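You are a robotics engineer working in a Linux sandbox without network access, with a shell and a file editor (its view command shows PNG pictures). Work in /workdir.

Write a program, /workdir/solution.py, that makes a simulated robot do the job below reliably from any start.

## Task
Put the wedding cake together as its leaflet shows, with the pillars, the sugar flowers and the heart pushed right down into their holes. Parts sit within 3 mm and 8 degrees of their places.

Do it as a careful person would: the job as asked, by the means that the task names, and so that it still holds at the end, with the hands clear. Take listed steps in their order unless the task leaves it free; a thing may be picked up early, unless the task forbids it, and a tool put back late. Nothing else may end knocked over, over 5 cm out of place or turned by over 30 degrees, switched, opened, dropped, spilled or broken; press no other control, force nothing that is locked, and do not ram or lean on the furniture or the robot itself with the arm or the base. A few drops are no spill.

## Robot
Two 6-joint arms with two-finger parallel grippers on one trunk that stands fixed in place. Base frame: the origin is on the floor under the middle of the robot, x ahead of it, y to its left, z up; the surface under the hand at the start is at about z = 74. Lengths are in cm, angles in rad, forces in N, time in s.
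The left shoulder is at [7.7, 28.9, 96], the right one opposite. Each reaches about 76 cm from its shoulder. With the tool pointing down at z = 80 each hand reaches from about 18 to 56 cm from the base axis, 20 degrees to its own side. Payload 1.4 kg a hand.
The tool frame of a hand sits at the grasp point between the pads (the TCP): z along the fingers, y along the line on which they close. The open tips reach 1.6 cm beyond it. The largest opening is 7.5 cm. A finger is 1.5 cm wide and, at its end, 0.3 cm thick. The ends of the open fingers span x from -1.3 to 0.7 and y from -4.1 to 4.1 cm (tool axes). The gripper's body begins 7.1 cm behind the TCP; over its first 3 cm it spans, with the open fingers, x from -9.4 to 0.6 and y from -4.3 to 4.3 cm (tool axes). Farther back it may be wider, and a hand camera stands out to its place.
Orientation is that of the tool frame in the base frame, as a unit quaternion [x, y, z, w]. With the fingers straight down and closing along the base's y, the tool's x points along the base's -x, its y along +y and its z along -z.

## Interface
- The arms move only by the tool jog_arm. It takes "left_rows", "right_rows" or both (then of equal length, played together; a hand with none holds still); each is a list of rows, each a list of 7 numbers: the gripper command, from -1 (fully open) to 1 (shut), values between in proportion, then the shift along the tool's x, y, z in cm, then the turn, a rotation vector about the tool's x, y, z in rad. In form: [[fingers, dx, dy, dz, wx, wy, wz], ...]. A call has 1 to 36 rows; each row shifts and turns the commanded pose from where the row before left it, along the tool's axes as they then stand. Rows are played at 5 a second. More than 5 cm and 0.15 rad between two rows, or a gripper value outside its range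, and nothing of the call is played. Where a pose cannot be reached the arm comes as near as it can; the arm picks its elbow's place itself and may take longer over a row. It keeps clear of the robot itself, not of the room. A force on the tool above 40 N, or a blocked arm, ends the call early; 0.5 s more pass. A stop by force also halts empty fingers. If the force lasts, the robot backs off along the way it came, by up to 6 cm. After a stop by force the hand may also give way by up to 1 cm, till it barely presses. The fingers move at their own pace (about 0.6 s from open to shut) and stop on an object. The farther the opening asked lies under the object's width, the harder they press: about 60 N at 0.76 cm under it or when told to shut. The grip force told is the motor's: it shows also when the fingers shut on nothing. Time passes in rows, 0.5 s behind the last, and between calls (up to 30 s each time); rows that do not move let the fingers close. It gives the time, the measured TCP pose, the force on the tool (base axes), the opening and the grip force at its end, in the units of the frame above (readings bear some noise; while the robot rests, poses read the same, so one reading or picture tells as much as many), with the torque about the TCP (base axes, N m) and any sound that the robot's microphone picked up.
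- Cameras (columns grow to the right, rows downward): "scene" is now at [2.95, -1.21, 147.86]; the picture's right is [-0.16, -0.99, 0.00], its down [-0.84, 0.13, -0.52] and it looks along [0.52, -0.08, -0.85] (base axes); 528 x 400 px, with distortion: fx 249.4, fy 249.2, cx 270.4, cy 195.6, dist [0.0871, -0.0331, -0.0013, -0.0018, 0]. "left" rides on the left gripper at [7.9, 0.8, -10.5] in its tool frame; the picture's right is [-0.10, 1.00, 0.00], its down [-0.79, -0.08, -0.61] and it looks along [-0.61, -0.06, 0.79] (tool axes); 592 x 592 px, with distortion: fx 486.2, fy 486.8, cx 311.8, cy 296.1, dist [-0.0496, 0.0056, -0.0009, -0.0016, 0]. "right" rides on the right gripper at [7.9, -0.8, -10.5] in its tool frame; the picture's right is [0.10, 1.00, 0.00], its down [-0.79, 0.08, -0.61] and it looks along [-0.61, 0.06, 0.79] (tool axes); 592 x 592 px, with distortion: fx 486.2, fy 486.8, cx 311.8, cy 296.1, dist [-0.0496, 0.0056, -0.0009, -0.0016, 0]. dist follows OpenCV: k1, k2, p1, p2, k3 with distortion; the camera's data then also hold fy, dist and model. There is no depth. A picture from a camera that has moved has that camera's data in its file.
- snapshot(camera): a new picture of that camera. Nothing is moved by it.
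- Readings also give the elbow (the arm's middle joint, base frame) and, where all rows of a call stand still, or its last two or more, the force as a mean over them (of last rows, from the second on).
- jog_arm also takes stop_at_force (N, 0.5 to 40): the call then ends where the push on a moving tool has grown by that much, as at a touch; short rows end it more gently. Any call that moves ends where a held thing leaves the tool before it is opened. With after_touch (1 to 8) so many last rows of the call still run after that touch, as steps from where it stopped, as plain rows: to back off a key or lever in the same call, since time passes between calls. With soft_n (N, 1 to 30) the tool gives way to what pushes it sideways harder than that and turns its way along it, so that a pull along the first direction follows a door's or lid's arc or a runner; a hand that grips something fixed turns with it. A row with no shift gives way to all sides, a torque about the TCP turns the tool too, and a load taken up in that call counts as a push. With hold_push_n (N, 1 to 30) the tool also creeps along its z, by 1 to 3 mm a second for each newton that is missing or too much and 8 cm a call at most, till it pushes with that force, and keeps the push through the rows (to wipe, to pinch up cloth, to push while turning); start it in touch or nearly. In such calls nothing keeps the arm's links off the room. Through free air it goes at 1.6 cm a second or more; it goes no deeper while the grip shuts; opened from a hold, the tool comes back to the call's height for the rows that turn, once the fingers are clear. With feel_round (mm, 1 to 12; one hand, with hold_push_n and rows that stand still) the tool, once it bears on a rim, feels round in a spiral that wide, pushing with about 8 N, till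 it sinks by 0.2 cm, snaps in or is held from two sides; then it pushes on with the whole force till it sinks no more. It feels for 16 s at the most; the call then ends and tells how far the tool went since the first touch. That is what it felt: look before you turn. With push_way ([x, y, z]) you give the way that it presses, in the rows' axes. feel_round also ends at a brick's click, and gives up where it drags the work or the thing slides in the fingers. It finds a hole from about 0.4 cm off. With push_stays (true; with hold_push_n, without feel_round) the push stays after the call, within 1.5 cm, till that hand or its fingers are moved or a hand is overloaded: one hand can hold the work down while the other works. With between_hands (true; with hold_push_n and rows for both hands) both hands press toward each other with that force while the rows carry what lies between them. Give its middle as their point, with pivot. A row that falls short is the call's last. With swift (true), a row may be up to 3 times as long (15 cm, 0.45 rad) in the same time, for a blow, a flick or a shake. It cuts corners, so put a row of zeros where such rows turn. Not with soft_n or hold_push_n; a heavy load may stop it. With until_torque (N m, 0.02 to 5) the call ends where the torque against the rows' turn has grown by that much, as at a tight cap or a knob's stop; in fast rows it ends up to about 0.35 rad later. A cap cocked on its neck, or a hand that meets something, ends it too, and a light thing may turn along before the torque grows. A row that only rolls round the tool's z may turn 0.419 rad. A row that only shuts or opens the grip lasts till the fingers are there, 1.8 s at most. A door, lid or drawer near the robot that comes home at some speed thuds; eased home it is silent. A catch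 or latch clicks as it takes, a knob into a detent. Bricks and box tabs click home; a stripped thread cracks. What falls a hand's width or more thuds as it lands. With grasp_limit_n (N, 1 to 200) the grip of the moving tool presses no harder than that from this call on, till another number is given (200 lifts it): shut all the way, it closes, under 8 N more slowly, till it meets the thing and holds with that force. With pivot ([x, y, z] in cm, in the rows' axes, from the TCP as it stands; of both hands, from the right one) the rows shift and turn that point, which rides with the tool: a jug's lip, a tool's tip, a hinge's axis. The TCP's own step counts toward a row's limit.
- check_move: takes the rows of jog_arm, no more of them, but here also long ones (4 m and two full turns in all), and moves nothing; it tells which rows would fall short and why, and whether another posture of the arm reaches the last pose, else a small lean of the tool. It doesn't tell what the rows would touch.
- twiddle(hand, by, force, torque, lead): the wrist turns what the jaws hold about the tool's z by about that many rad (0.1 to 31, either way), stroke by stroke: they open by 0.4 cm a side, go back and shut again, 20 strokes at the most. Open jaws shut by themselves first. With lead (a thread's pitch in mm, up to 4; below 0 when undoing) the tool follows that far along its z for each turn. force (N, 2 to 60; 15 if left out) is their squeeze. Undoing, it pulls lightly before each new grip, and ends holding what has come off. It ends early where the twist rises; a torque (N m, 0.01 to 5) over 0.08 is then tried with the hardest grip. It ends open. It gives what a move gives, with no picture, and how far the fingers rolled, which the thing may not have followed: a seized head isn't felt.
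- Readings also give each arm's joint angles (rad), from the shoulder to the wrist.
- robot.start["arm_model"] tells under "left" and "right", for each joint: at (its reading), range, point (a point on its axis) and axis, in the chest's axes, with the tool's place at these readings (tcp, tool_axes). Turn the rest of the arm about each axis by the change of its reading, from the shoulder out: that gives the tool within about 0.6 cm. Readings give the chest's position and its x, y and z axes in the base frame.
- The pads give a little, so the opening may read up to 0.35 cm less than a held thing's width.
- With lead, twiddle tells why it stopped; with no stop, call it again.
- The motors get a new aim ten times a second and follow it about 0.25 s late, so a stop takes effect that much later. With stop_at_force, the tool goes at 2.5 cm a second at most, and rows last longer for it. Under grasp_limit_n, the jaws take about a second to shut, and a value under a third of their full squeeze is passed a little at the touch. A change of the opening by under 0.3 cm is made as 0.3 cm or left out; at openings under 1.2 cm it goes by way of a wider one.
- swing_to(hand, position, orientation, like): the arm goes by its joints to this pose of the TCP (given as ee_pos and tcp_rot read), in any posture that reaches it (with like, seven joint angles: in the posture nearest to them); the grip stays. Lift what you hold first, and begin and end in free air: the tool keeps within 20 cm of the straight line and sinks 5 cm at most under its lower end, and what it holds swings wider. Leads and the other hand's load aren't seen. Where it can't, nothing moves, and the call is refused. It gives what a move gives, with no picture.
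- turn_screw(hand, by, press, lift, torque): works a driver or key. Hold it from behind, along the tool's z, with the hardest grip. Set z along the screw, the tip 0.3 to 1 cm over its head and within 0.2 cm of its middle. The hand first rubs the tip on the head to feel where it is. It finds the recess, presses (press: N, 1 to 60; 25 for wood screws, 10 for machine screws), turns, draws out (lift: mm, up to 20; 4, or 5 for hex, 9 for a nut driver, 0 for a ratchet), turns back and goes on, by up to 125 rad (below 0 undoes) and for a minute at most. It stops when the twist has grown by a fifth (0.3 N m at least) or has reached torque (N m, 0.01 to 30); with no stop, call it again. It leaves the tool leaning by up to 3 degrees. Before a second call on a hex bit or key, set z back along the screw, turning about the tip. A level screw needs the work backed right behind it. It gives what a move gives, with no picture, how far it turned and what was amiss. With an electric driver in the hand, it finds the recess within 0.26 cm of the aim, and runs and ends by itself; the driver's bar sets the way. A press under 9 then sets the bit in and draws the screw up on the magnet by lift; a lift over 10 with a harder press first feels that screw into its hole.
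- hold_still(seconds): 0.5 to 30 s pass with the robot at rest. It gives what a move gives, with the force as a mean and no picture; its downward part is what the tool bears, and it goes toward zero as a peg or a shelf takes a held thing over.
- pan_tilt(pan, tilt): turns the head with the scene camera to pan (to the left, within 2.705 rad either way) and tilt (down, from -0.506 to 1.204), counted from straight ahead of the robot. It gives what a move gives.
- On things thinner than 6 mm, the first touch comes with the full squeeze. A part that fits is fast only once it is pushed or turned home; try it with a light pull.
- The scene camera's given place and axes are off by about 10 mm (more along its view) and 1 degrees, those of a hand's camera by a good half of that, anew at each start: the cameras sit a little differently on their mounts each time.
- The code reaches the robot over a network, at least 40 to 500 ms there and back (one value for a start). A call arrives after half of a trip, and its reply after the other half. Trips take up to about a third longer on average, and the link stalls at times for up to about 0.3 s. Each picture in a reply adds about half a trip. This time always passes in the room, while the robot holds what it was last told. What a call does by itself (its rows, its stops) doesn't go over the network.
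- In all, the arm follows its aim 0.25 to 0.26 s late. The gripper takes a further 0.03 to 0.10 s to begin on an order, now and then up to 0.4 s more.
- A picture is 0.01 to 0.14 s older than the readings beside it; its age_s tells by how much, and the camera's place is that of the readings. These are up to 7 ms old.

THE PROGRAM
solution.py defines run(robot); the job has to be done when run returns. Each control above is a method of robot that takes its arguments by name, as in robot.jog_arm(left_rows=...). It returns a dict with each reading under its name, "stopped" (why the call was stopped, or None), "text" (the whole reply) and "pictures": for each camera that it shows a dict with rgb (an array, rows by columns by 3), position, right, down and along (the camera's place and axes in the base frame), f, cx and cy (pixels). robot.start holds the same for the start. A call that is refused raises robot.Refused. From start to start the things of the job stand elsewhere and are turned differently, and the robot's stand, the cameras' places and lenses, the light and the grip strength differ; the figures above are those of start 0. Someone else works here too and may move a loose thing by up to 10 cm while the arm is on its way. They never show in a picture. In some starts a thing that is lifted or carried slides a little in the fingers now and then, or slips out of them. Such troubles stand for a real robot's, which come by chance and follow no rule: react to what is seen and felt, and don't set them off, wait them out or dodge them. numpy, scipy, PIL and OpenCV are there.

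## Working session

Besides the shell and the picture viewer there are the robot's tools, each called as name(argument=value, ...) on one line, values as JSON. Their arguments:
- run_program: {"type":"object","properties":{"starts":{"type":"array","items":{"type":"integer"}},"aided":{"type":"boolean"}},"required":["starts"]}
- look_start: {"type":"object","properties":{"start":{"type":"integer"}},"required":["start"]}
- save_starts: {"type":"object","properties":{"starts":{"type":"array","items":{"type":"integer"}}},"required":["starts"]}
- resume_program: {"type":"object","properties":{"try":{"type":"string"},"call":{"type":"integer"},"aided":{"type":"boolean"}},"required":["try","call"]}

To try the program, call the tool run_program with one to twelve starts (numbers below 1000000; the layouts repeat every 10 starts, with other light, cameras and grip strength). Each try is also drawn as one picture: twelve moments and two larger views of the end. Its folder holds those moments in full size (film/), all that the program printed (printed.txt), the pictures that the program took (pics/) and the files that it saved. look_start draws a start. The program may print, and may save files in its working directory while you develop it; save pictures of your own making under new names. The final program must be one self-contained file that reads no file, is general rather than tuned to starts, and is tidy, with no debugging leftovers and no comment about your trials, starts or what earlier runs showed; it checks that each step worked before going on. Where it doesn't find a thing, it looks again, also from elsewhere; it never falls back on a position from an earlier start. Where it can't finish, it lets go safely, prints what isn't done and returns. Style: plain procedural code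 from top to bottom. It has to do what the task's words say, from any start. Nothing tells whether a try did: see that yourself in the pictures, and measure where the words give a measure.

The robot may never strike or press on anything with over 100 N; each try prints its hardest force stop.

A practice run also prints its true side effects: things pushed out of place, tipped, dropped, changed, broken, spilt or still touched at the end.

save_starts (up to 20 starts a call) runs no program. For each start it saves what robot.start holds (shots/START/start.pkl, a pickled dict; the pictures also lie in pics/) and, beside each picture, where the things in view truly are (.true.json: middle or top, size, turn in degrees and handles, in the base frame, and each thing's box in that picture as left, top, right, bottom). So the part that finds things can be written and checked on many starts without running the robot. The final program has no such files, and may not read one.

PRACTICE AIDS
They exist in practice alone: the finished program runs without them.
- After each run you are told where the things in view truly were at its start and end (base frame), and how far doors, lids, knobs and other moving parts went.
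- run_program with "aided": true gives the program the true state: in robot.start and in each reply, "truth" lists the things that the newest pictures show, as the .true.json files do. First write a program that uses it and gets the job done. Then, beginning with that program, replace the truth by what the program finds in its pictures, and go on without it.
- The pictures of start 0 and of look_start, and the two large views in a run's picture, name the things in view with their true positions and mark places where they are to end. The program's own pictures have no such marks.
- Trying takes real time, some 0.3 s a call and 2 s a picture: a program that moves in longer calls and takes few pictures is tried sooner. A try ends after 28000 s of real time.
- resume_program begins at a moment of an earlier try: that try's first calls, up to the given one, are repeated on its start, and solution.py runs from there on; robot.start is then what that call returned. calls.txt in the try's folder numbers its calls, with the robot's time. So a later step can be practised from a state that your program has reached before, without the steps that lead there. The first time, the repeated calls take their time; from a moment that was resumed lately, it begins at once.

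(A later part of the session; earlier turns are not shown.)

```bash
cd /workdir; cat dev/c85_seat.py
```

```text
# ---------------------------------------------------------------- aiming a held part at its seat

HOVER = 1.1


def carried(world, arm, foot, axis):
    """The tool's pose in which its load has this foot and axis, and the yaw of its seat if that matters."""
    thing = held(arm)
    period = 2 * np.pi / thing.kind.turns
    off = (thing.yaw - world.cake[2] + period / 2) % period - period / 2
    rot = tipped_to(axis) @ turn(2, thing.yaw - off * (period > 1)) @ arm.load.frame.T
    return foot - rot @ arm.load.foot, rot


def in_the_open(world, point, eyes):
    """How widely the lines of sight from these places to the point pass the parts on the cake."""
    way = point + unit(eyes - point)[..., None, :] * np.arange(1.0, 16, 0.5)[:, None]
    return distance_to(solids_of(world, [thing for thing in world.things if thing.seated]), way).min(-1)


def come_over(world, arm, seat):
    """Bring the held part upright over its seat. Tells whether it got there."""
    load = arm.load
    rots = turn(2, world.cake[2] + np.linspace(0, 2 * np.pi, load.kind.turns, endpoint=False)) @ load.frame.T
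    hover = seat.point + 1.5 * UP
    scores = seat_scores(world, arm, seat, load.foot, rots) \
        + 0.6 * np.clip(in_the_open(world, hover, hover + rots @ (arm.cam_pos - load.foot)) - 0.8, -1, 0)
    park(world, other_arm(world, arm))
    best = travel_to_best(world, arm, joints_for(arm, seat.point + 2.4 * UP - rots @ load.foot, rots), scores)
    say('  over', best is not None and (scores[best], np.degrees(np.arctan2(*rots[best, 1::-1, 2]))), 't', world.reply['time_s'])  #D
    load.known, load.anchored, world.watching = np.eye(3), False, False
    return best is not None and holds(arm)


def in_picture(arm, q, points):
    """The share of the points that the arm's camera shows, clear of its fingers, in each of these postures."""
    pos, rot = true_pose(arm, q)
    local = ((points - pos[:, None]) @ rot - arm.cam_pos) @ arm.cam_rot
    x, y = np.abs(local[..., 0] / local[..., 2]), local[..., 1] / local[..., 2]
    return ((x < 0.52) & (y > -0.55) & ((y < -0.17) | (x < 0.18) & (y < 0.15))).mean(1)


def watch(world, arm, seat):
    """Bring the other hand's camera to where it best adds to what is known of the load's place."""
    watcher, (height, radius) = other_arm(world, arm), seat.kind.edge[-1]
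    watcher.grip = -1.0
    target = seat.point + 0.5 * UP
    q, rays, distances = viewpoints(world, watcher, target, 18 + radius, 34 + radius)
    doubt = np.einsum("ni,ij,nj->n", rays, arm.load.known, rays) ** -0.5
    points = np.vstack([seat.marks, seat.point + turned((HOVER, radius), (HOVER + height, radius))])
    room = np.minimum(open_view(world, watcher, target, rays), open_view(world, watcher, target + UP, rays) + 0.3)
    scores = np.interp(room, (-2, 0.45, 1.3), (-12, 2, 3)) - 0.07 * distances + 0.5 * ease_of(q) \
        - 3 * np.abs(rays[:, 2] + seat.steepness) - np.log(doubt / doubt.min(initial=9)) + 4 * in_picture(watcher, q, points) - 3
    middles, radii = arm_balls(arm, arm.q, arm.gap)
    in_the_way = between_arms(arm_balls(watcher, q, 7.5), (middles - (seat.travel + 2) * UP, radii)) < 5.5
    behind = target + rays * (TABLE_Z + 1 - target[2] - HOVER) / rays[:, 2:] + HOVER * UP
    scores -= 4 * in_the_way + (distance_to(world.fixtures["leaflet"], behind) < 0.9)
    for ray in arm.load.rays:
        scores -= 1.5 * np.exp(-(norm(rays - ray) / 0.4) ** 2)
    best = travel_to_best(world, watcher, q, scores)
    say('  watch', best is not None and (rays[best], distances[best], scores[best]), 't', world.reply['time_s'])  #D
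    world.watching, world.view_shift = best is not None, None
    arm.load.rays += [rays[best]] if world.watching else []


def blur(load, by):
    """The load's place has become less sure by so much."""
    load.known = np.linalg.inv(np.linalg.inv(load.known) + by ** 2 * np.eye(3))


def doubt_of(load):
    return np.linalg.eigvalsh(np.linalg.inv(load.known)[:2, :2])[1] ** 0.5


def learn(arm, ways, amounts, errors):
    """Take in that the load's foot lies by these amounts farther along these directions than was thought."""
    ways = ways / errors[:, None]
    arm.load.known = arm.load.known + ways.T @ ways
    arm.load.foot = arm.load.foot + np.linalg.solve(arm.load.known, ways.T @ (amounts / errors)) @ arm.rot


def hides(thing, view, point):
    """Whether the thing's lower end comes between the camera and the point."""
    height, radius = thing.kind.edge[-1]
    local = (point + np.outer(np.arange(0, 15, 0.2), unit(view.pos - point)) - thing.foot) @ frame_of(thing)
    return ((norm(local[:, :2]) < radius) & (local[:, 2] > thing.kind.edge[0][0] - 0.15) & (local[:, 2] < height)).any()


def sight(world, arm, eye, seat, reach):
    """Measure the held part against the holes at its seat in one picture. Gives how far off it was thought to be."""
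    load, thing = arm.load, held(arm)
    if eye is arm and load.kind not in TIERS and in_the_open(world, thing.foot + 0.4 * UP, arm.pos + arm.rot @ arm.cam_pos) < 0.3:
        say('    sight hidden')  #D
        return 0.0
    view = look(world, eye)
    if eye is arm and load.kind is MIDDLE_TIER:
        off = tier_turn(thing, [view])
        keep(view, 'yaw', thing=dev_thing(thing), squash=thing.squash); say('    turn', off and np.degrees(off), 'yaw', np.degrees(thing.yaw + (off or 0)), dev_truth(world, thing))  #D
        load.frame = load.frame @ turn(2, off or 0.0)
        return 0.0
    error = None if eye is arm else world.view_shift
    if error is None:
        error = hole_shift(view, [mark for mark in seat.marks if not hides(thing, view, mark)], seat.width, 0.9)
    if error is not None:
        view.pos, load.anchored = view.pos + error, True
        if eye is not arm:
            world.view_shift = error
    shift, axis, clarity = (trace_ribbon if load.kind in TIERS else trace)(view, thing, reach)
    keep(view, 'sight', guess=dev_thing(thing), squash=thing.squash, fit=(thing.foot + shift, axis), marks=seat.marks, width=seat.width, reach=reach, anchored=error is not None)  #D
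    if clarity > 0.1 and (error is not None or reach > 0.9):
        ray = unit(thing.foot - view.pos)
        side = unit(np.cross(axis, ray))
        ways = np.array([side, np.cross(ray, side)])
        learn(arm, ways, ways @ shift, np.array([0.03, 0.05 + 0.03 * load.kind.edge[-1][1]]) + 0.22 * (error is None))
        share = 0.5 if eye is arm and reach < 0.9 else 0.8
        load.frame = rotation(share * np.cross(thing.axis, axis) @ arm.rot) @ load.frame
    say('    sight', eye.name[0], error, float(clarity), 'moved', shift, 'tip', held(arm).foot - seat.point, 'axis', held(arm).axis)  #D
    return norm(held(arm).foot - thing.foot)


def measure(world, arm, seat, reach, viewpoints_left):
    """Measure the held part with both hands' cameras, from further viewpoints while it is in doubt. Gives the last correction."""
    correction = sight(world, arm, arm, seat, reach)
    for moves in range(viewpoints_left + 1):
        if moves or not world.watching:
            watch(world, arm, seat)
        if world.watching:
            correction = sight(world, arm, other_arm(world, arm), seat, reach)
        if doubt_of(arm.load) < 0.1:
            break
    return correction


def sinking_way(arm):
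    """Where the load's foot goes for each cm that it rises when only the shoulder turns."""
    lever = levers(arm, arm.load.foot)[:, 1]
    return lever / lever[2]


def sink(world, arm, z, press):
    """Lower the load's foot to this height and press on a little, by the shoulder alone so that it keeps its aim."""
    lead = (arm.trail * strain(arm, arm.q))[1]
    for extra in (0.0, 0.4):
        depth = held(arm).foot[2] - z + press + extra
        step = -depth / levers(arm, arm.load.foot)[2, 1]
        shares = np.append(np.linspace(0, 1, int(abs(depth) / 0.55) + 3)[1:], [1, 1])
        play(world, arm, arm.q + np.outer(np.append(step * shares + lead, step), np.eye(6)[1]))
        if held(arm).foot[2] < z + 0.12:
            break


def aim(world, arm, seat, landing, axis):
    """Hold the part so that it will sink to this place with this axis. Tells whether it is known to be there."""
    load, correction = arm.load, 0.0
    slide(world, arm, *carried(world, arm, landing + (HOVER + 0.6) * sinking_way(arm), axis), 0.25)
    blur(load, 0.2)
    for step in range(8):
        correction = measure(world, arm, seat, 1.0 if doubt_of(load) > 0.3 or correction > 0.6 else 0.5, 2 if step < 3 else 0)
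        foot = held(arm).foot
        goal = landing + sinking_way(arm) * np.clip(foot[2] - landing[2], HOVER - 0.3, HOVER + 0.3)
        pos, rot = carried(world, arm, goal, axis)
        twist = rotvec(rot @ arm.rot.T)
        say('   aim', step, 'miss', foot - goal, 'twist', twist, 'doubt', doubt_of(load), dev_truth(world, held(arm)))  #D
        if not holds(arm) or step and not load.anchored:
            return False
        if norm(twist[:2]) > 0.2 and clearance(world, arm, joints_for(arm, pos, rot), arm.gap) < 0.3:
            return False
        if step < 4 and norm(twist / [0.06, 0.06, 0.008 * load.kind.turns]) > 1:
            slide(world, arm, pos, rot, 0.25)
            blur(load, 0.12 + 0.5 * norm(twist))
        elif norm(foot - goal) < 0.08 + 0.01 * step and correction < 0.3:
            break
        else:
            nudge(world, arm, load.foot, landing + sinking_way(arm) * HOVER, 0.05, 0.25, 3)
            blur(load, 0.04 + correction / 2)
    return doubt_of(load) < 0.3 and norm(foot - goal) < 0.3


# ---------------------------------------------------------------- putting a part in its seat

def lower(world, arm, foot):
    slide(world, arm, foot - arm.rot @ arm.load.foot, arm.rot, 0.15, touching=True)


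def push_home(world, arm, seat):
    """Push the part down, harder each time, till it is as deep as it should be."""
    bottom = seat.point - seat.travel * UP
    for beyond in (0.5,) if seat.kind is COLLAR else (0.5, 1.2, 2.5):
        lower(world, arm, bottom - beyond * UP)
        say('  push', held(arm).foot - bottom, arm.force, arm.gap, dev_truth(world, make_thing(seat.kind, bottom)))  #D
        if held(arm).foot[2] < bottom[2] + 0.2:
            break


def fit_stem(world, arm, seat, point):
    """Put a stem or a pillar into its hole. Tells whether it went in."""
    if not aim(world, arm, seat, point, UP):
        return False
    sink(world, arm, point[2], 0.45)
    lower(world, arm, point - 1.3 * UP)
    say('  probe', held(arm).foot - seat.point, arm.force, dev_truth(world, held(arm)))  #D
    if held(arm).foot[2] > point[2] - 0.6:
        return False
    push_home(world, arm, seat)
    return True


def fit_collar(world, arm, seat, point):
    """Hook a collar's low edge beside the pillar's top, swing it against the pillar and tip it down over it."""
    low = arm.side * unit(levers(arm, arm.load.foot)[:, 0])
    slanted = unit(UP + 0.25 * low)
    if not aim(world, arm, seat, point + 0.3 * low - 0.07 * unit(arm.rot[:, 2] * [1, 1, 0]), slanted):
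        return False
    sink(world, arm, point[2] - 0.1, 0.35)
    say('  sunk', held(arm).foot - seat.point, dev_truth(world, make_thing(COLLAR, seat.point)))  #D
    lever, lead = levers(arm, arm.load.foot), arm.trail * strain(arm, arm.q)
    swing, drop = -arm.side * (0.9 / norm(lever[:, 0]) + lead[0]), -0.6 / lever[2, 1] + lead[1]
    shares = np.clip(np.arange(1, 10)[:, None] / [4, 3] - [0, 1.5], 0, 1)
    play(world, arm, arm.q + shares * [swing, drop] @ np.eye(2, 6))
    glide(world, arm, [joints_for(arm, *carried(world, arm, point - push * low - depth * UP, axis))
                       for push, depth, axis in ((0.4, 0.7, slanted), (0.3, 1.1, UP), (0.0, 1.3, UP))], 0.15, touching=True)
    say('  tipped', held(arm).foot - seat.point, arm.force, dev_truth(world, held(arm)))  #D
    if held(arm).foot[2] > point[2] - 0.6:
        return False
    push_home(world, arm, seat)
    return True


def fit_middle_tier(world, arm, seat, point):
    """Slant the tier and put two pegs into their pillars, then let it tip level between loosened fingers."""
    low = max(unit(BUD_HOLES * [1, 1, 0]) @ turn(2, world.cake[2]).T, key=lambda way: abs(way @ arm.rot[:, 1]))
    slanted = unit(UP + 0.17 * low)
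    landing = point + 2.3 * (low - norm(held(arm).squash @ arm.rot[:, 1]) * tipped_to(slanted) @ low)
    if not aim(world, arm, seat, landing, slanted):
        return False
    T = lambda s: (keep(look(world, other_arm(world, arm)), 'tier'), say('  ', s, held(arm).foot - landing, arm.force, arm.gap, dev_truth(world, make_thing(MIDDLE_TIER, seat.point - UP))))  #D
    sink(world, arm, landing[2] - 0.65, 0.15)
    T('sunk')  #D
    if held(arm).foot[2] > landing[2] - 0.4:
        return False
    pos, rot, arm.weight = arm.pos, arm.rot, 0.0
    leaning_on = arm.q + joints_for(arm, pos + low, rot) - joints_for(arm, pos, rot)
    play(world, arm, [leaning_on])
    T('preload')  #D
    arm.grip = 1 - 1.45 / 3.75
    play(world, arm, [leaning_on] * 14)
    T('caged')  #D
    for way in (1.4, 2.0, 2.6):
        slide(world, arm, pos - way * low, rot, 0.15, touching=True)
        view = look(world, other_arm(world, arm))
        view.pos = view.pos + (0 if world.view_shift is None else world.view_shift)
        axis = trace_ribbon(view, make_thing(MIDDLE_TIER, seat.point - 0.9 * UP), 1.2)[1]
        T(('level', axis))  #D
        if axis @ low < 0.05:
            break
    return True


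def fit_top_tier(world, arm, seat, point):
    """Rest the top tier's hole lightly on the dowel, down which it slides by itself."""
    if not aim(world, arm, seat, point, UP):
        return False
    sink(world, arm, point[2], 0.25)
    keep(look(world, other_arm(world, arm)), 'tier'); say('  sunk', held(arm).foot - seat.point, arm.force, dev_truth(world, make_thing(TOP_TIER, seat.point)))  #D
    return True


def shows_in_place(view, thing, slack):
    """Whether the picture shows the part upright in its place, at most so much too high."""
    if thing.kind.holes:
        holes, width = thing.foot + thing.kind.holes[0] @ frame_of(thing).T, thing.kind.holes[1]
        errors = [hole_shift(view, [hole], width, 1.2) for hole in holes]
        level = all(error is not None for error in errors) and np.ptp(errors, axis=0)[2] < 0.35
        say('  holes', errors)  #D
        shift = -np.mean(errors, 0) if level else None
    else:
        shift, quality, _ = match(view, thing, 1.2)
        say('  quality', quality, _)  #D
        shift = shift if quality > 0.25 else None
    keep(view, 'sits', thing=dev_thing(thing)); say('  SITS', shift, dev_truth(DEV, thing))  #D
    return shift is not None and shift[2] < slack and norm(shift) < 0.9


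def sits(world, arm, thing):
    """Whether the part is seen to be down in its place: by the other hand's camera, or else from further sides."""
    watcher = other_arm(world, arm)
    if world.watching and world.view_shift is not None:
        view = look(world, watcher)
        view.pos = view.pos + world.view_shift
        if shows_in_place(view, thing, 0.3):
            return True
    arm.grip = -1.0
    return any(shows_in_place(view, thing, 0.4) for eye in (watcher, arm, watcher)
               for view in look_round(world, eye, grip_point(thing), 20 + thing.kind.spot[1], 2, thing, 0.4))


def put(world, arm, seat):
    """Put the held part in its seat, trying a little to the side if it won't go. Tells whether it sits there."""
    kind = seat.kind
    fit = {COLLAR.name: fit_collar, MIDDLE_TIER.name: fit_middle_tier, TOP_TIER.name: fit_top_tier}.get(kind.name, fit_stem)
    if not come_over(world, arm, seat):
        return False
    for attempt in range(7):
        entered = fit(world, arm, seat, seat.point + ring(0.1 * attempt ** 0.5 * (attempt > 1), [137.5 * attempt])[0])
        say('  TRY', attempt, held(arm).foot - seat.point, 'IN' if entered else 'out', arm.gap, 't', world.reply['time_s'])  #D
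        if entered:
            left, rot = held(arm), arm.rot
            let_go(world, arm, 2.5 if kind is MIDDLE_TIER else 1.0)
            thing = make_thing(kind, seat.point - kind.depth * UP, UP, world.cake[2])
            world.things.append(thing)
            thing.seated = sits(world, arm, thing)
            if thing.seated:
                return True
            forget(world, thing)
            say('  TAKE BACK')  #D
            if not (grip(world, arm, left, rot, in_sight=False) and come_over(world, arm, seat)):
                return False
        elif not (holds(arm) and arm.load.anchored) or held(arm).axis[2] < 0.95 and not come_over(world, arm, seat):
            return False
        else:
            world.watching = False
        blur(arm.load, 0.4)
    return False
```

```bash
cd /workdir; cat dev/c7_aim.py dev/t_yaw.py dev/x_dev.py
```

```text
# ---------------------------------------------------------------- measuring a held part

def sample(view, points, picture=None):
    """A picture's values at base-frame points (rows, columns, 3)."""
    pixels = project(view, points).astype(np.float32)
    picture = view.rgb if picture is None else picture
    return cv2.remap(picture.astype(np.float32), pixels[..., 0], pixels[..., 1], cv2.INTER_LINEAR)


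def find_hole(view, hole, width, reach):
    """Where, on its level, a dark round hole shows near the place where it is expected; None if it doesn't."""
    step = width / 30
    reach *= norm(hole - view.pos) / max(view.pos[2] - hole[2], 1.0)
    span = step * np.arange(-int(reach / step) - 26, int(reach / step) + 27)
    points = hole + np.stack([*np.meshgrid(span, span), np.zeros((len(span), len(span)))], -1)
    grey = sample(view, points).mean(2)
    radius = np.hypot(*np.mgrid[-24:25, -24:25])
    inside, outside = (np.float32(m / m.sum()) for m in (radius < 15, (radius > 15) & (radius < 23)))
    contrast = cv2.filter2D(np.log(grey + 10), -1, outside - inside)
    rays = unit(points - view.pos)
    aside = norm(np.cross(rays, hole - view.pos)) * norm(hole - view.pos) / max(view.pos[2] - hole[2], 1.0) / reach
    best = np.unravel_index(np.where(aside < 1, contrast * (1 - 0.3 * aside ** 2), 0).argmax(), grey.shape)
    if contrast[best] < 0.25 or grey[norm(points - points[best]) < 0.6 * width].min() == 0:
        return None
    weight = np.maximum(contrast - 0.8 * contrast[best], 0) * (norm(points - points[best]) < width / 2)
    return (points * weight[..., None]).sum((0, 1)) / weight.sum()


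def hole_shift(view, holes, width, reach):
    """How far, across the line of sight, these holes are from where the picture shows them; None if none shows."""
    shifts = []
    for hole in holes:
        seen = find_hole(view, hole, width, reach) if view.pos[2] > hole[2] + 2.5 else None
        if seen is not None:
            ray = unit(seen - view.pos)
            shifts.append(hole - seen - ray * ((hole - seen) @ ray))
    if not shifts:
        return None
    typical = min(shifts, key=lambda shift: norm(shifts - shift).sum() + 0.5 * norm(shift))
    return np.mean([shift for shift in shifts if norm(shift - typical) < 0.25], 0)


def tier_shift(view, tier):
    """How far the middle tier is from its supposed place, going by the holes in its top, if they show."""
    spokes = BUD_HOLES @ frame_of(tier).T
    error = hole_shift(view, tier.foot + spokes, 0.6, 1.2)
    if error is None:
        return np.zeros(3)
    seen = [(spoke, find_hole(view, tier.foot + spoke - error, 0.6, 0.45)) for spoke in spokes]
    seen = [(spoke, unit(hole - view.pos)) for spoke, hole in seen if hole is not None]
    if len(seen) < 2:
        return -error
    spokes, rays = map(np.array, zip(*seen))

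    def misses(x):
        holes = tier.foot + x[:3] + spokes @ turn(2, x[3]).T
        return np.append(np.cross(rays, holes - view.pos) / 0.03, x / [0.4, 0.4, 0.4, 0.03])

    shift = least_squares(misses, np.append(-error, 0)).x[:3]
    return -error + np.clip(shift + error, -0.5, 0.5)


def tier_turn(tier, views):
    """By how much the middle tier is turned from its supposed yaw, going by the holes in its top; None if none shows."""
    frame, total = frame_of(tier), 0
    seen = []
    for view in views:
        local = Record(**dict(vars(view), pos=(view.pos - tier.foot) @ frame, rot=frame.T @ view.rot))
        _, places, widths = holes_on_level(local, BUD_HOLES[0, 2])
        spokes = places @ frame.T @ np.linalg.inv(tier.squash) @ frame @ [1, 1j, 0]
        seen.append(spokes[(np.abs(np.abs(spokes) - 4.5) < 0.8) & (np.abs(np.log(widths / 0.6)) < 0.5)])
    rough = np.angle(-np.sum(np.concatenate(seen) ** 3)) / 3
    holes = BUD_HOLES @ [1, 1j, 0] * np.exp(1j * rough)
    for spokes in seen:
        which, hole = np.nonzero(np.abs(spokes[:, None] - holes) < 1.0)
        total += spokes[which] @ holes[hole].conj() - spokes[which].sum() * holes[hole].conj().sum() / (len(hole) + 0.02)
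    return rough + np.angle(total) if abs(total) > 0.1 else None


def outline_of(view, thing, foot, axis):
    """Pixels along the outline of the thing's lower end, but for its top, and the outline's direction at each."""
    circles = np.vstack([ring(radius, np.arange(0, 360, 6)) + height * UP for height, radius in thing.kind.edge])
    pixels = project(view, foot + circles @ tipped_to(axis).T)
    starts = cv2.convexHull(np.float32(pixels), returnPoints=False)[:, 0]
    ends = np.roll(starts, -1)
    sides = pixels[ends] - pixels[starts]
    lengths = norm(sides) * (np.minimum(starts, ends) < len(pixels) - 60) * np.where(np.maximum(starts, ends) < 60, 1.7, 1)
    marks = np.linspace(0, lengths.sum(), 92)[1:-1]
    which = np.searchsorted(np.cumsum(lengths), marks)
    share = (np.cumsum(lengths)[which] - marks) / lengths[which]
    return pixels[ends[which]] - share[:, None] * sides[which], np.arctan2(*sides[which].T[::-1])


def shifted_means(pictures, pixels, slack):
    """The mean of the pictures, each at its pixel, for each shift of all the pixels. The pictures have a margin."""
    size = 2 * slack + 1
    corners = np.rint(pixels + slack + 1).clip(0, len(pictures[0]) - size).astype(int)
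    return sum(picture[row:row + size, column:column + size] for picture, (column, row) in zip(pictures, corners)) / len(pixels)


def trace(view, thing, reach):
    """Find the thing's outline near where it is expected: its shift across the line of sight, its axis, and how clear it is.

    With a wide reach, a stem may also have swung about the place where it is gripped.
    """
    kind, ray = thing.kind, unit(thing.foot - view.pos)
    pivot, swing = (thing.grip, 0.6) if reach > 0.9 and kind.edge is STEM else (0.0, 0.2)
    tilts, slack = np.arange(-swing, swing + 0.01, 0.025), int(reach * view.matrix[0, 0] / norm(thing.foot - view.pos)) + 2
    down, right = np.gradient(cv2.GaussianBlur(np.log(view.rgb + np.float32(10)), (0, 0), 0.8), axis=(0, 1))
    edges = [np.pad(np.sqrt(norm(down * np.cos(angle) - right * np.sin(angle)).clip(0, 0.12)), 2 * slack + 1, constant_values=0.08)
             for angle in np.arange(8) * np.pi / 8]
    foreign, own = (np.pad(np.float32(colours(view) & colour > 0), 2 * slack + 1) for colour in (GREEN | LEAF | DARK, kind.spot[0]))

    def strength(pixels, angles):
        return shifted_means([edges[int(round(angle * 8 / np.pi)) % 8] for angle in angles], pixels, slack)

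    axes = rotation(np.outer(tilts, ray)) @ thing.axis
    feet, scores = thing.foot + pivot * (thing.axis - axes), []
    for foot, axis in zip(feet, axes):
        pixels, angles = outline_of(view, thing, foot, axis)
        core = project(view, foot + np.outer(np.linspace(0.3, kind.edge[-1][0], 12), axis))
        across = (core[-1] - core[0]) @ [[0, 1], [-1, 0]]
        first, second = (strength(pixels[half], angles[half]) for half in np.split(np.argsort(pixels @ across), 2))
        score = (first + second) / 2 - 0.1 * np.abs(first - second)
        score -= 0.1 * shifted_means([foreign] * 30, 0.6 * pixels[::3] + 0.4 * core[6], slack)
        if kind is not COLLAR:
            score -= 0.3 * strength(core, [np.arctan2(*across[::-1])] * 12)
        if pivot and kind in FLOWERS:
            head = project(view, foot + turned((2.5, 0.4), (2.9, 0.7)) @ tipped_to(axis).T)
            score += 0.1 * np.minimum(shifted_means([own] * len(head), head, slack), 0.55)
        scores.append(score)
    steps = np.stack(np.meshgrid(*[np.arange(-slack, slack + 1)] * 2), -1)
    scores = np.array(scores) - 0.035 * (norm(steps) / slack) ** 2 - 0.015 * (tilts[:, None, None] / swing) ** 2
    places = project(view, feet)[:, None, None] + steps
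    best = np.unravel_index(scores.argmax(), scores.shape)
    weights = np.maximum(scores - scores[best] + 0.012, 0) * (norm(places - places[best]) < 4)
    seen = unit(straighten(view, (weights[..., None] * places).sum((0, 1, 2)) / weights.sum())[0] @ view.rot.T)
    return view.pos + seen * norm(thing.foot - view.pos) - thing.foot, unit(weights.sum((1, 2)) @ axes), scores[best] - np.median(scores)


def pink_ends(view, points, way, reach):
    """How far along this way from each point the picture turns from pink to something else, and how clearly."""
    steps = np.arange(-reach - 0.5, reach + 0.3, 0.025)
    signs = np.select([colours(view) & (PINK | RED) > 0, colours(view) > 0], [1, -1], 0)
    seen = sample(view, points[:, None] + steps[:, None] * way, signs)
    drops = np.array([np.correlate(line, np.append(np.full(20, 0.025), np.full(12, -0.5 / 12))) for line in seen])
    offsets = steps[20:len(drops[0]) + 20] - 0.012
    return offsets[(drops - 0.1 * (offsets / reach) ** 2).argmax(1)], drops.max(1)


def trace_ribbon(view, tier, reach):
    """Find a tier by its ribbon: its shift across the line of sight, its axis, and how clear it is."""
    (height, radius), axis = tier.kind.ribbon, tier.axis
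    middle = tier.foot + height * axis
    ray = unit(middle - view.pos)
    side = unit(np.cross(axis, ray))
    for _ in range(3):
        frame = tier.squash @ tipped_to(axis)
        eye = np.linalg.solve(frame, view.pos - middle)
        angles = np.arctan2(eye[1], eye[0]) + np.arccos(radius / norm(eye[:2])) * np.linspace(-1, 1, 41)
        arc = ring(radius, np.degrees(angles)) @ frame.T
        rises, clear = pink_ends(view, middle + arc[3:-3], axis, reach)
        design = np.column_stack([np.ones(35), -arc[3:-3]])
        fit = least_squares(lambda x: np.append((design @ x - rises) * (clear > 0.7), 1.5 * x[1:]),
                            np.zeros(4), loss="soft_l1", f_scale=0.04).x
        middle, axis = middle + fit[0] * axis, unit(axis + fit[1:])
        ends = [pink_ends(view, middle + end - np.outer(np.linspace(0.25, 0.65, 5), axis), np.sign(end @ side) * side, reach)
                for end in arc[[0, -1]]]
        widening = [np.median(offsets) for offsets, _ in ends]
        middle = middle + side * np.sign(arc[0] @ side) * (widening[0] - widening[1]) / 2
    shift = middle - height * axis - tier.foot
    clarity = min(np.median(clear), *(np.median(drops) for _, drops in ends)) * (abs(sum(widening)) < 0.7)
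    DEV.wide = sum(widening)  #D
    return shift - ray * (shift @ ray), axis, clarity - 0.55
def held_turn(view, tier, sy=0.1, ss=0.04, sl=0.06, centre=True):
    frame = frame_of(tier)
    local = Record(**dict(vars(view), pos=(view.pos - tier.foot) @ frame, rot=frame.T @ view.rot))
    squash, tool = frame.T @ tier.squash @ frame, frame.T @ view.tool_rot
    aside = ((view.tool_pos - tier.foot) @ frame - 7.9 * UP) @ tool[:, 1] * centre
    seen = [(hole, find_hole(local, squash @ hole + aside * tool[:, 1], 0.6, 1.0)) for hole in sorted(BUD_HOLES, key=lambda hole: norm(hole - local.pos))[:2]]
    seen = [(hole, unit(place - local.pos)) for hole, place in seen if place is not None]
    if not seen: return 0.0, 0, 0
    holes, rays = map(np.array, zip(*seen))
    def misses(x):
        places = (holes - 6.7 * UP) @ turn(2, x[3]).T
        places = tool @ (x[:3] + [0, aside, 0]) + 6.7 * UP + places @ (squash + x[4] * np.outer(tool[:, 1], tool[:, 1])) + np.cross([*x[5:], 0], places)
        off = np.cross(rays, places - local.pos) / 0.04
        return np.append(off / (1 + norm(off)[:, None] ** 2 / 9) ** 0.25, x / [0.3, sl, 0.3, sy, ss, .03, .03])
    x = least_squares(misses, np.zeros(7)).x
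    return x[3], len(seen), x[4]
import glob
E0=[]
for d in sorted(glob.glob('runs/052_start6*'))+sorted(glob.glob('runs/045_start4[1689]')):
    r=d[5:]; row=[]
    V=load(r,'yaw',13)
    for v in V[:10]:
        T=[t for t in v.truth or [] if t['name']=='middle cake tier']
        if not T or not hasattr(v,'squash'): continue
        t=th(v.thing); t.squash=v.squash
        wrap=lambda a:(a+60)%120-60
        ty=T[0]['yaw']+90; a=held_turn(v,t); b=held_turn(v,t,centre=False,sl=.12)
        e=[wrap(np.degrees(t.yaw+x)-ty) for x in (0,a[0],b[0])]; row.append('%.0f/%.0f:%.0f'%(*e[1:],100*a[2])); E0.append(e)
    print(r[-2:],'%.2f'%np.linalg.det(t.squash),*row)
print(np.sqrt(np.mean(np.square(E0),0)),np.median(np.abs(E0),0))


import pickle, time, io
DEV = Record(log=[], f=None, truth=None, off=np.zeros(3), n=0, keep=True, glides=[], nudges=[])
def say(*a):
    if DEV.f is None: DEV.f = open('log.txt', 'w')
    def fmt(x):
        if isinstance(x, float): return '%.2f' % x
        if isinstance(x, np.ndarray): return '[' + ' '.join(('%.2f' % v).replace('0.', '.', int(abs(v) < .995)) for v in x.ravel()) + ']'
        if isinstance(x, (tuple, list)): return '(' + ' '.join(map(fmt, x)) + ')'
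        if isinstance(x, dict): return ' '.join('%s:%s' % (k, fmt(v)) for k, v in x.items())
        return str(x)
    print(*map(fmt, a), file=DEV.f, flush=True)
NAMES = {'middle tier': 'middle cake tier', 'top tier': 'top cake tier', 'pillar': 'cake pillar', 'collar': 'pillar collar', 'rose': 'sugar rose', 'large rose': 'large sugar rose', 'rosebud': 'sugar rosebud', 'heart': 'heart topper'}
def dev_thing(t): return t and (t.kind.name, t.foot.copy(), t.axis.copy(), float(t.yaw), float(t.quality))
def dev_truth(world, thing):
    if not thing or not DEV.truth: return ''
    c = thing.foot + thing.axis * thing.kind.shape[-1][1] / 2
    L = [t for t in DEV.truth if t['name'] == NAMES[thing.kind.name]]
    if not L: return 'T?'
    t = min(L, key=lambda t: norm(np.array(t['centre']) + DEV.off - c))
    return ('T', np.array(t['centre']) + DEV.off - c, 'tilt', t.get('tilt', 0), 'yaw', t.get('yaw'))
def keep(view, tag=None, **kw):
    d = {k: v for k, v in vars(view).items() if k not in ('arm', 'rgb', 'colours')}
    if DEV.keep: pickle.dump(dict(d, hand=view.arm.name if view.arm else None, errors=view.arm.errors if view.arm else None, table=getattr(view.arm, 'table_colour', None), tag=tag, step=DEV.n, truth=DEV.truth, off=DEV.off, png=cv2.imencode('.jpg', view.rgb[..., ::-1], [1, 97, cv2.IMWRITE_JPEG_SAMPLING_FACTOR, cv2.IMWRITE_JPEG_SAMPLING_FACTOR_444])[1], **kw), open('log.pkl', 'ab'))
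    return view
def note(reply):
    return [x for x in reply['text'].split('\n') if not x.startswith(('left_', 'right_', 'chest', 'head pan', 'time_s', 'stops so far', 'left joints', 'right joints')) and x.strip()]
class Spy:
    def __init__(s, robot): s.r, s.start, s.Refused, s.calls = robot, robot.start, robot.Refused, 0
    def __getattr__(s, name):
        def call(**k):
            r = getattr(s.r, name)(**k); s.calls += 1; DEV.truth = r.get('truth') or DEV.truth
            if name != 'snapshot' and (r['stopped'] or note(r)): say('!!', name, r['time_s'], str(r['stopped'])[:90], str(note(r))[:170])
            return r
        return call
class Pk(pickle.Pickler):
    def persistent_id(s, o): return o.name if any(o is k for k in KINDS) else None
class Un(pickle.Unpickler):
    def persistent_load(s, n): return next(k for k in KINDS if k.name == n)
def checkpoint(world, n):
    d = {k: v for k, v in vars(world).items() if k not in ('robot', 'reply')}
    pickle.dump((DEV.glides, DEV.nudges), open('glides.pkl', 'wb'))
    Pk(open('w%s.pkl' % n, 'wb')).dump((d, DEV.off)); say('=== CHECKPOINT', n, 'call', world.robot.calls, 't', world.reply['time_s'], 'cpu', time.process_time())
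def resume(robot, run, n, call=0):
    d, DEV.off = Un(open('/workdir/runs/%s/w%s.pkl' % (run, n), 'rb')).load(); w = Record(robot=Spy(robot), **d); w.robot.calls = call
    for a in w.arms.values():
        if a.trail.ndim == 2: a.trail, a.droop = a.trail.mean(0), (a.trail[1] - a.trail[0]) / 2; a.stiction = a.trail * 1.1
    for t in w.things: t.squash = np.eye(3); t.grip, t.widths = t.kind.grip, t.kind.widths; t.seated = getattr(t, 'seated', None) or bool(getattr(t, 'seat', None))
    take_readings(w, robot.start); blind(w); w.seats = seats_of(w); upgrade(w); return w
def upgrade(w):
    for k, v in dict(refuted=[], slips=0).items(): vars(w).setdefault(k, v)
    for a in w.arms.values(): vars(a).setdefault('failed', [])
    return w
def blind(w):
    if 'truth' in w.robot.start and not getattr(w, 'blind', 0): w.blind = 1; w.robot.pan_tilt(pan=2.6, tilt=-.5); w.robot.snapshot(camera='scene')
def fresh(robot):
    w = Record(robot=Spy(robot), arms={h: make_arm(robot.start, h) for h in HANDS}, things=[], fixtures={}, refuted=[], slips=0, random=np.random.default_rng(0))
    take_readings(w, robot.start); say('ready', get_ready(w), w.cake, w.reply['time_s'])
    c = [t for t in DEV.truth or [] if t['name'] == 'bottom cake tier']
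    if c: DEV.off = np.array([*(w.cake[:2] - c[0]['centre'][:2]), 0])
    blind(w); survey(w)
    for t in w.things: say('  found', dev_thing(t))
    w.seats = seats_of(w); return w
def steps(w, which):
    for n in which:
        DEV.n = n; checkpoint(w, n); ok = place(w, n); say('RESULT', n, w.seats[n].kind.name, ok)
        if not ok: return
    checkpoint(w, n + 1)
    for a in w.arms.values(): a.grip = -1.; park(w, a)
def restart(robot, prefix, n):
    """the checkpoint of the run with this prefix on the same layout, for a fresh start"""
    import glob
    T = {t['name']: t['centre'] for t in robot.start['truth']}; best = None
    for d in glob.glob('/workdir/runs/%s*/w%s.pkl' % (prefix, n)):
        w = Un(open(d, 'rb')).load()[0]
        m = norm(w['cake'][:2] - T['bottom cake tier'][:2]) + sum(min(norm(t.foot[:2] - T[NAMES[k.name]][:2]) for t in w['things'] if t.kind is k) for k in TIERS if NAMES[k.name] in T and any(t.kind is k for t in w['things']))
        if best is None or m < best[0]: best = m, d
    d, DEV.off = Un(open(best[1], 'rb')).load(); w = Record(robot=Spy(robot), **d); say('restart', best)
    for a in w.arms.values(): a.load, a.weight, a.grip = None, 0., -1.
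    take_readings(w, robot.start); blind(w); upgrade(w)
    for a in w.arms.values(): take_over(w, a)
    for a in w.arms.values(): park(w, a)
    w.seats = seats_of(w); return w
```

```bash
cd /workdir; cat dev/e42.py dev/e_tier.py dev/e35.py dev/z_end.py; grep -n "def open_gap" -A4 dev/c*.py; ls runs | tail -15; grep -h "L8" runs/055*/log.txt | cut -c1-150 | head -40
```

```text
def run(robot):
    w = restart(robot, '047', 13); arm, thing, rot = to_dowel(w)
    gf = lambda: '%.2f/%.1f' % (arm.gap, arm.squeeze)
    s0 = spacing(w, arm, thing); dent = 0
    for L, a in [(8, 4.5), (8, 3.7), (8, 5.3), (7, 4.5)] * 3 + [(9, 4.5), (9, 3.7), (9, 5.3), (9, 2.2)]:
        set_opening(w, arm, a, grasp_limit_n=200); wait(w, .5); g = arm.gap; t0 = w.reply['time_s']
        set_opening(w, arm, 0, grasp_limit_n=L); r = [gf()]; F = [0, arm.squeeze]
        while len(F) < 5 or max(F[-2:]) > 13:
            if arm.squeeze > 13 and (arm.gap < 0.9 or F[-2] > 13): r.append('BAD'); break
            wait(w, .5); F.append(arm.squeeze); r.append(gf())
        if max(F) > 19 or arm.gap < .93:
            set_opening(w, arm, 2.6); wait(w, 2); dent = 1 - spacing(w, arm, thing) / s0; r.append('dent %.0f' % (100 * dent))
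        say('L', L, '%.1f' % g, *r)
        if not dent < .1: break
    arm.grip = 1 - 2.8 / 3.75; slide(w, arm, arm.pos - 5 * rot[:, 2], rot, .3)
def to_dowel(w):
    thing = loose(w, MIDDLE_TIER)[0]; merits = seat_merits(w, w.seats[13])
    for _ in range(4):
        arm = plan_fetch(w, [thing], merits).arm; seen = inspect(w, arm, thing)
        if not seen: find_again(w, MIDDLE_TIER, middle_of(thing)); thing = loose(w, MIDDLE_TIER)[0]; continue
        thing = seen; plan = plan_fetch(w, [thing], merits); rot = plan.rot; arm = plan.arm; park(w, other_arm(w, arm))
        arm.grip = 1 - 2.6 / 3.75; travel(w, arm, joints_for(arm, grip_point(thing) - rot @ PINCH - 4.5 * rot[:, 2], rot))
        if match(look(w, arm), thing, 1.0)[1] > .25: break
    for back in (2., 0.):
        s = tier_shift(look(w, arm), thing)
        if s is not None: thing.foot = thing.foot + s
        slide(w, arm, grip_point(thing) - rot @ PINCH - back * rot[:, 2], rot, .25)
    nudge(w, arm, PINCH, grip_point(thing), .1, .15, 3)
    return arm, thing, rot
def spacing(w, arm, t):
    v = look(w, arm); H = t.foot + BUD_HOLES @ frame_of(t).T; H = H[np.argsort(norm(H - v.pos))[:2]]
    got = [find_hole(v, h, .6, 1.2) for h in H]
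    return np.nan if any(g is None for g in got) else float(norm(got[0] - got[1]) / 7.794)
def run(robot):
    steps(fresh(robot), range(19))
_run = run
def run(robot):
    import traceback
    try: _run(robot)
    except Exception: say('CRASH', traceback.format_exc()[-900:]); print('CRASH')
dev/c5_grasp.py:10:def open_gap(thing):
dev/c5_grasp.py-11-    return np.clip(thing.widths[1] + 1.4, 2.4, 7.5)
dev/c5_grasp.py-12-
dev/c5_grasp.py-13-
dev/c5_grasp.py-14-def ease_of(q):
053_start53
053_start56
053_start57
053_start58
053_start59
054_start52
054_start53
054_start57
054_start58
055_start50
055_start51
055_start54
055_start55
055_start56
055_start59
```

```bash
cd /workdir; for d in runs/055*; do echo $d; grep -h "^L " $d/log.txt | cut -c1-110 | head -9; done; cat dev/c5_grasp.py
```

```text
runs/055_start50
L 8 4.5 1.05/21.5 0.93/7.4 0.93/7.4 0.93/8.0 dent 0
L 8 3.8 1.05/9.9 0.99/5.7 0.96/6.0 0.96/5.3
L 8 5.4 0.81/29.7 BAD dent 9
L 7 4.5 0.74/42.7 BAD dent 17
runs/055_start51
L 8 4.5 0.98/6.4 0.97/5.5 0.97/5.5 0.97/5.2
L 8 3.7 1.00/5.8 0.98/5.4 0.98/5.8 0.98/4.6
L 8 5.3 1.06/5.3 1.03/3.8 1.02/10.3 0.97/7.3
L 7 4.5 1.03/33.7 0.98/4.0 1.00/4.0 1.00/4.0 dent -0
L 8 4.5 1.07/17.0 0.96/7.0 0.96/6.5 0.96/6.1
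L 8 3.7 1.13/8.5 1.06/4.8 0.89/20.3 BAD dent 1
L 8 5.3 1.10/6.8 0.98/23.5 0.86/16.9 BAD dent 2
L 7 4.5 1.03/18.3 0.94/5.7 0.94/5.8 0.94/6.5
L 8 4.5 0.96/6.6 0.94/6.2 0.94/5.9 0.94/5.8
runs/055_start54
L 8 4.5 1.15/5.4 0.94/7.1 0.94/6.5 0.94/7.3
L 8 3.6 1.01/7.2 0.97/5.6 0.97/5.5 0.97/5.7
L 8 5.3 1.15/5.3 0.97/15.8 0.94/8.2 0.94/8.3
L 7 4.5 1.04/35.5 1.01/5.0 1.01/5.4 1.01/4.6 dent 1
L 8 4.5 1.08/16.8 0.97/6.6 0.97/6.5 0.97/6.3
L 8 3.7 0.94/4.5 0.94/9.6 0.94/9.9 0.94/10.2
L 8 5.3 1.12/8.4 1.04/5.0 0.90/21.9 0.83/18.8 BAD dent 5
L 7 4.5 1.01/16.3 0.94/5.6 0.94/5.9 0.94/5.8
L 8 4.5 0.97/15.9 0.90/8.0 0.90/7.6 0.90/7.7 dent 5
runs/055_start55
L 8 4.5 1.10/9.0 1.03/5.0 0.84/21.9 BAD dent 6
L 8 3.7 0.99/7.7 0.93/5.4 0.75/28.7 BAD dent 13
runs/055_start56
L 8 4.5 1.12/4.3 0.90/6.2 0.94/8.2 0.94/7.8
L 8 3.7 1.12/3.4 0.94/7.6 0.94/8.0 0.94/8.3
L 8 5.3 1.08/6.6 0.94/25.5 0.83/20.4 BAD dent 6
L 7 4.5 0.79/37.0 BAD dent 11
runs/055_start59
L 8 4.5 1.15/5.5 0.94/3.7 0.96/6.1 0.96/6.3
L 8 3.7 1.07/3.6 1.04/4.6 1.02/3.3 1.01/5.1
L 8 5.3 1.12/9.0 1.06/5.3 0.86/22.5 BAD dent 3
L 7 4.5 1.01/20.1 0.91/6.5 0.91/7.4 0.91/7.0 dent 3
L 8 4.5 0.91/42.2 0.91/5.2 0.93/5.9 0.93/5.8 dent 3
L 8 3.7 0.99/3.8 0.98/4.0 0.98/4.6 0.96/4.2
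L 8 5.3 1.01/20.8 0.91/5.8 0.91/6.1 0.91/6.7 dent 3
L 7 4.5 0.98/17.4 0.91/6.2 0.91/6.6 0.91/6.9 dent 3
L 8 4.5 0.98/17.1 0.91/6.2 0.91/6.8 0.91/6.4 dent 3


# ---------------------------------------------------------------- choosing postures

SEAT_LEANS = np.radians(np.arange(10, 81, 10.0))
ANY_LEANS = np.radians(np.arange(-170, 181, 10.0))
LYING = 1.2  # the tilt of a flower that rests on its head and the end of its stem


def open_gap(thing):
    return np.clip(thing.widths[1] + 1.4, 2.4, 7.5)


def ease_of(q):
    """A preference for postures away from the joints' limits and from the stretched arm."""
    return np.minimum(joint_room(q), 0.3) + np.minimum(np.nan_to_num(q[..., 2]), 0.7) \
        - 0.1 * np.nan_to_num(np.abs(q[..., 4:])).sum(-1)


def rate(world, arm, pos, rot, steps, gripped=None, least=-0.1):
    """How good many tool poses are over steps of (rise, way back along the fingers, opening); -9 if they won't do."""
    room = np.full(len(pos), 9.0)
    for rise, back, gap in steps:
        live = room > least
        q = joints_for(arm, pos[live] + rise * UP - back * rot[live, :, 2], rot[live])
        room[live] = np.minimum(room[live], clearance(world, arm, q, gap, gripped))
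    return np.where(room > least, np.interp(room, (-1, 0, 0.6), (-3, 0, 1.2)) + ease_of(joints_for(arm, pos, rot)), -9)


def seat_scores(world, arm, seat, foot, rots):
    """How good these orientations of the tool are for putting a part, held with its foot there, into the seat."""
    depth, width = seat.travel, seat.kind.widths[1]
    steps = ((-depth, 0, width + 0.6), (-depth / 2, 0, width), (0, 0, width), (2.2, 0, width), (-depth, 3.5, width + 0.6))
    return rate(world, arm, seat.point - rots @ foot, rots, steps)


def seat_merits(world, seat):
    """For each hand, how good each lean on the part and each side to grip it from is for this seat."""
    kind, merits = seat.kind, {hand: [] for hand in HANDS}
    for lean in SEAT_LEANS:
        rots = leaning(world.cake[2] + kind.headings, lean)
        for hand, arm in world.arms.items():
            scores = seat_scores(world, arm, seat, PINCH - kind.grip * rots[0, 2], rots)
            merits[hand].append(np.tile(scores.reshape(kind.turns, -1).max(0), kind.turns) - 0.8 * abs(lean - kind.lean))
    return {hand: np.array(merit) for hand, merit in merits.items()}


def grasp_scores(world, arm, thing, rots, least=-0.1):
    """How good these orientations of the tool are for gripping a part and lifting it."""
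    gap, point = open_gap(thing), grip_point(thing)
    steps = ((0, 0, gap), (0, 2, gap), (0, 4.5, gap), (lift_for(world, thing), 0, thing.widths[1]))
    scores = rate(world, arm, point - rots @ PINCH, rots, steps, point, least) - np.abs(rots[:, 2, 1])
    for place, rot in arm.failed:
        scores -= 2.5 * np.exp(-(norm(place - point) / 3) ** 2 - (norm(rots[:, :, 2] - rot[:, 2]) / 0.5) ** 2)
    return scores


def grip_point(thing):
    return thing.foot + thing.grip * thing.axis


def lift_for(world, thing):
    """How far the thing has to be lifted to come clear of its holder."""
    return 1.5 + max(support_at(world, grip_point(thing) + UP) - thing.foot[2], 0)


def best_grasp(world, thing, merits, leans=SEAT_LEANS):
    """The best way to grip the thing across its axis, given each hand's merit at each lean."""
    best = Record(score=-9.0, thing=thing)
    for hand, merit in merits.items():
        arm, useful = world.arms[hand], merit > -4
        if useful.any():
            rots = frame_of(thing) @ leaning(thing.kind.headings, leans[:, None])[useful]
            scores = grasp_scores(world, arm, thing, rots) + merit[useful]
            if scores.max() > best.score:
                best = Record(score=scores.max(), thing=thing, arm=arm, rot=rots[scores.argmax()],
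                              grip=thing.grip, widths=thing.widths)
    return best


def grasp_to_lay_down(world, thing):
    """The best grip that only serves to lay the part down elsewhere."""
    slant = np.abs(ANY_LEANS - LYING * (thing.kind in FLOWERS) - 0.15)
    slant = np.minimum(slant, np.abs(ANY_LEANS + LYING - 0.15))
    merit = np.tile(3 - 1.5 * np.maximum(slant[:, None] - 0.65, 0), len(thing.kind.headings))
    return best_grasp(world, thing, dict.fromkeys(HANDS, merit), ANY_LEANS)


def grasp_in_corner(world, thing):
    """Such a grip for a part that is hemmed in: askew, by a flower's stem, or brushing what is beside it."""
    best, kind = Record(score=-9.0, thing=thing), thing.kind
    across = frame_of(thing) @ leaning(HEADINGS, ANY_LEANS[:, None]).reshape(-1, 3, 3)
    ways = [(kind.grip, kind.widths, 0.0)] + [(kind.grip, kind.widths, 0.45), (1.0, (0.5, 0.6), 0.0)] * (kind in FLOWERS)
    for grip, widths, skew in ways:
        trial = Record(**dict(vars(thing), grip=grip, widths=widths))
        rots = across @ rotation(world.random.uniform(-1, 1, (len(across), 3)) * [skew, 0.1, skew])
        for arm in world.arms.values():
            scores = grasp_scores(world, arm, trial, rots, -0.6) + 2 - np.abs(rots[:, :, 1] @ thing.axis)
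            if scores.max() > best.score:
                best = Record(score=scores.max(), thing=thing, arm=arm, rot=rots[scores.argmax()], grip=grip, widths=widths)
    return best
```

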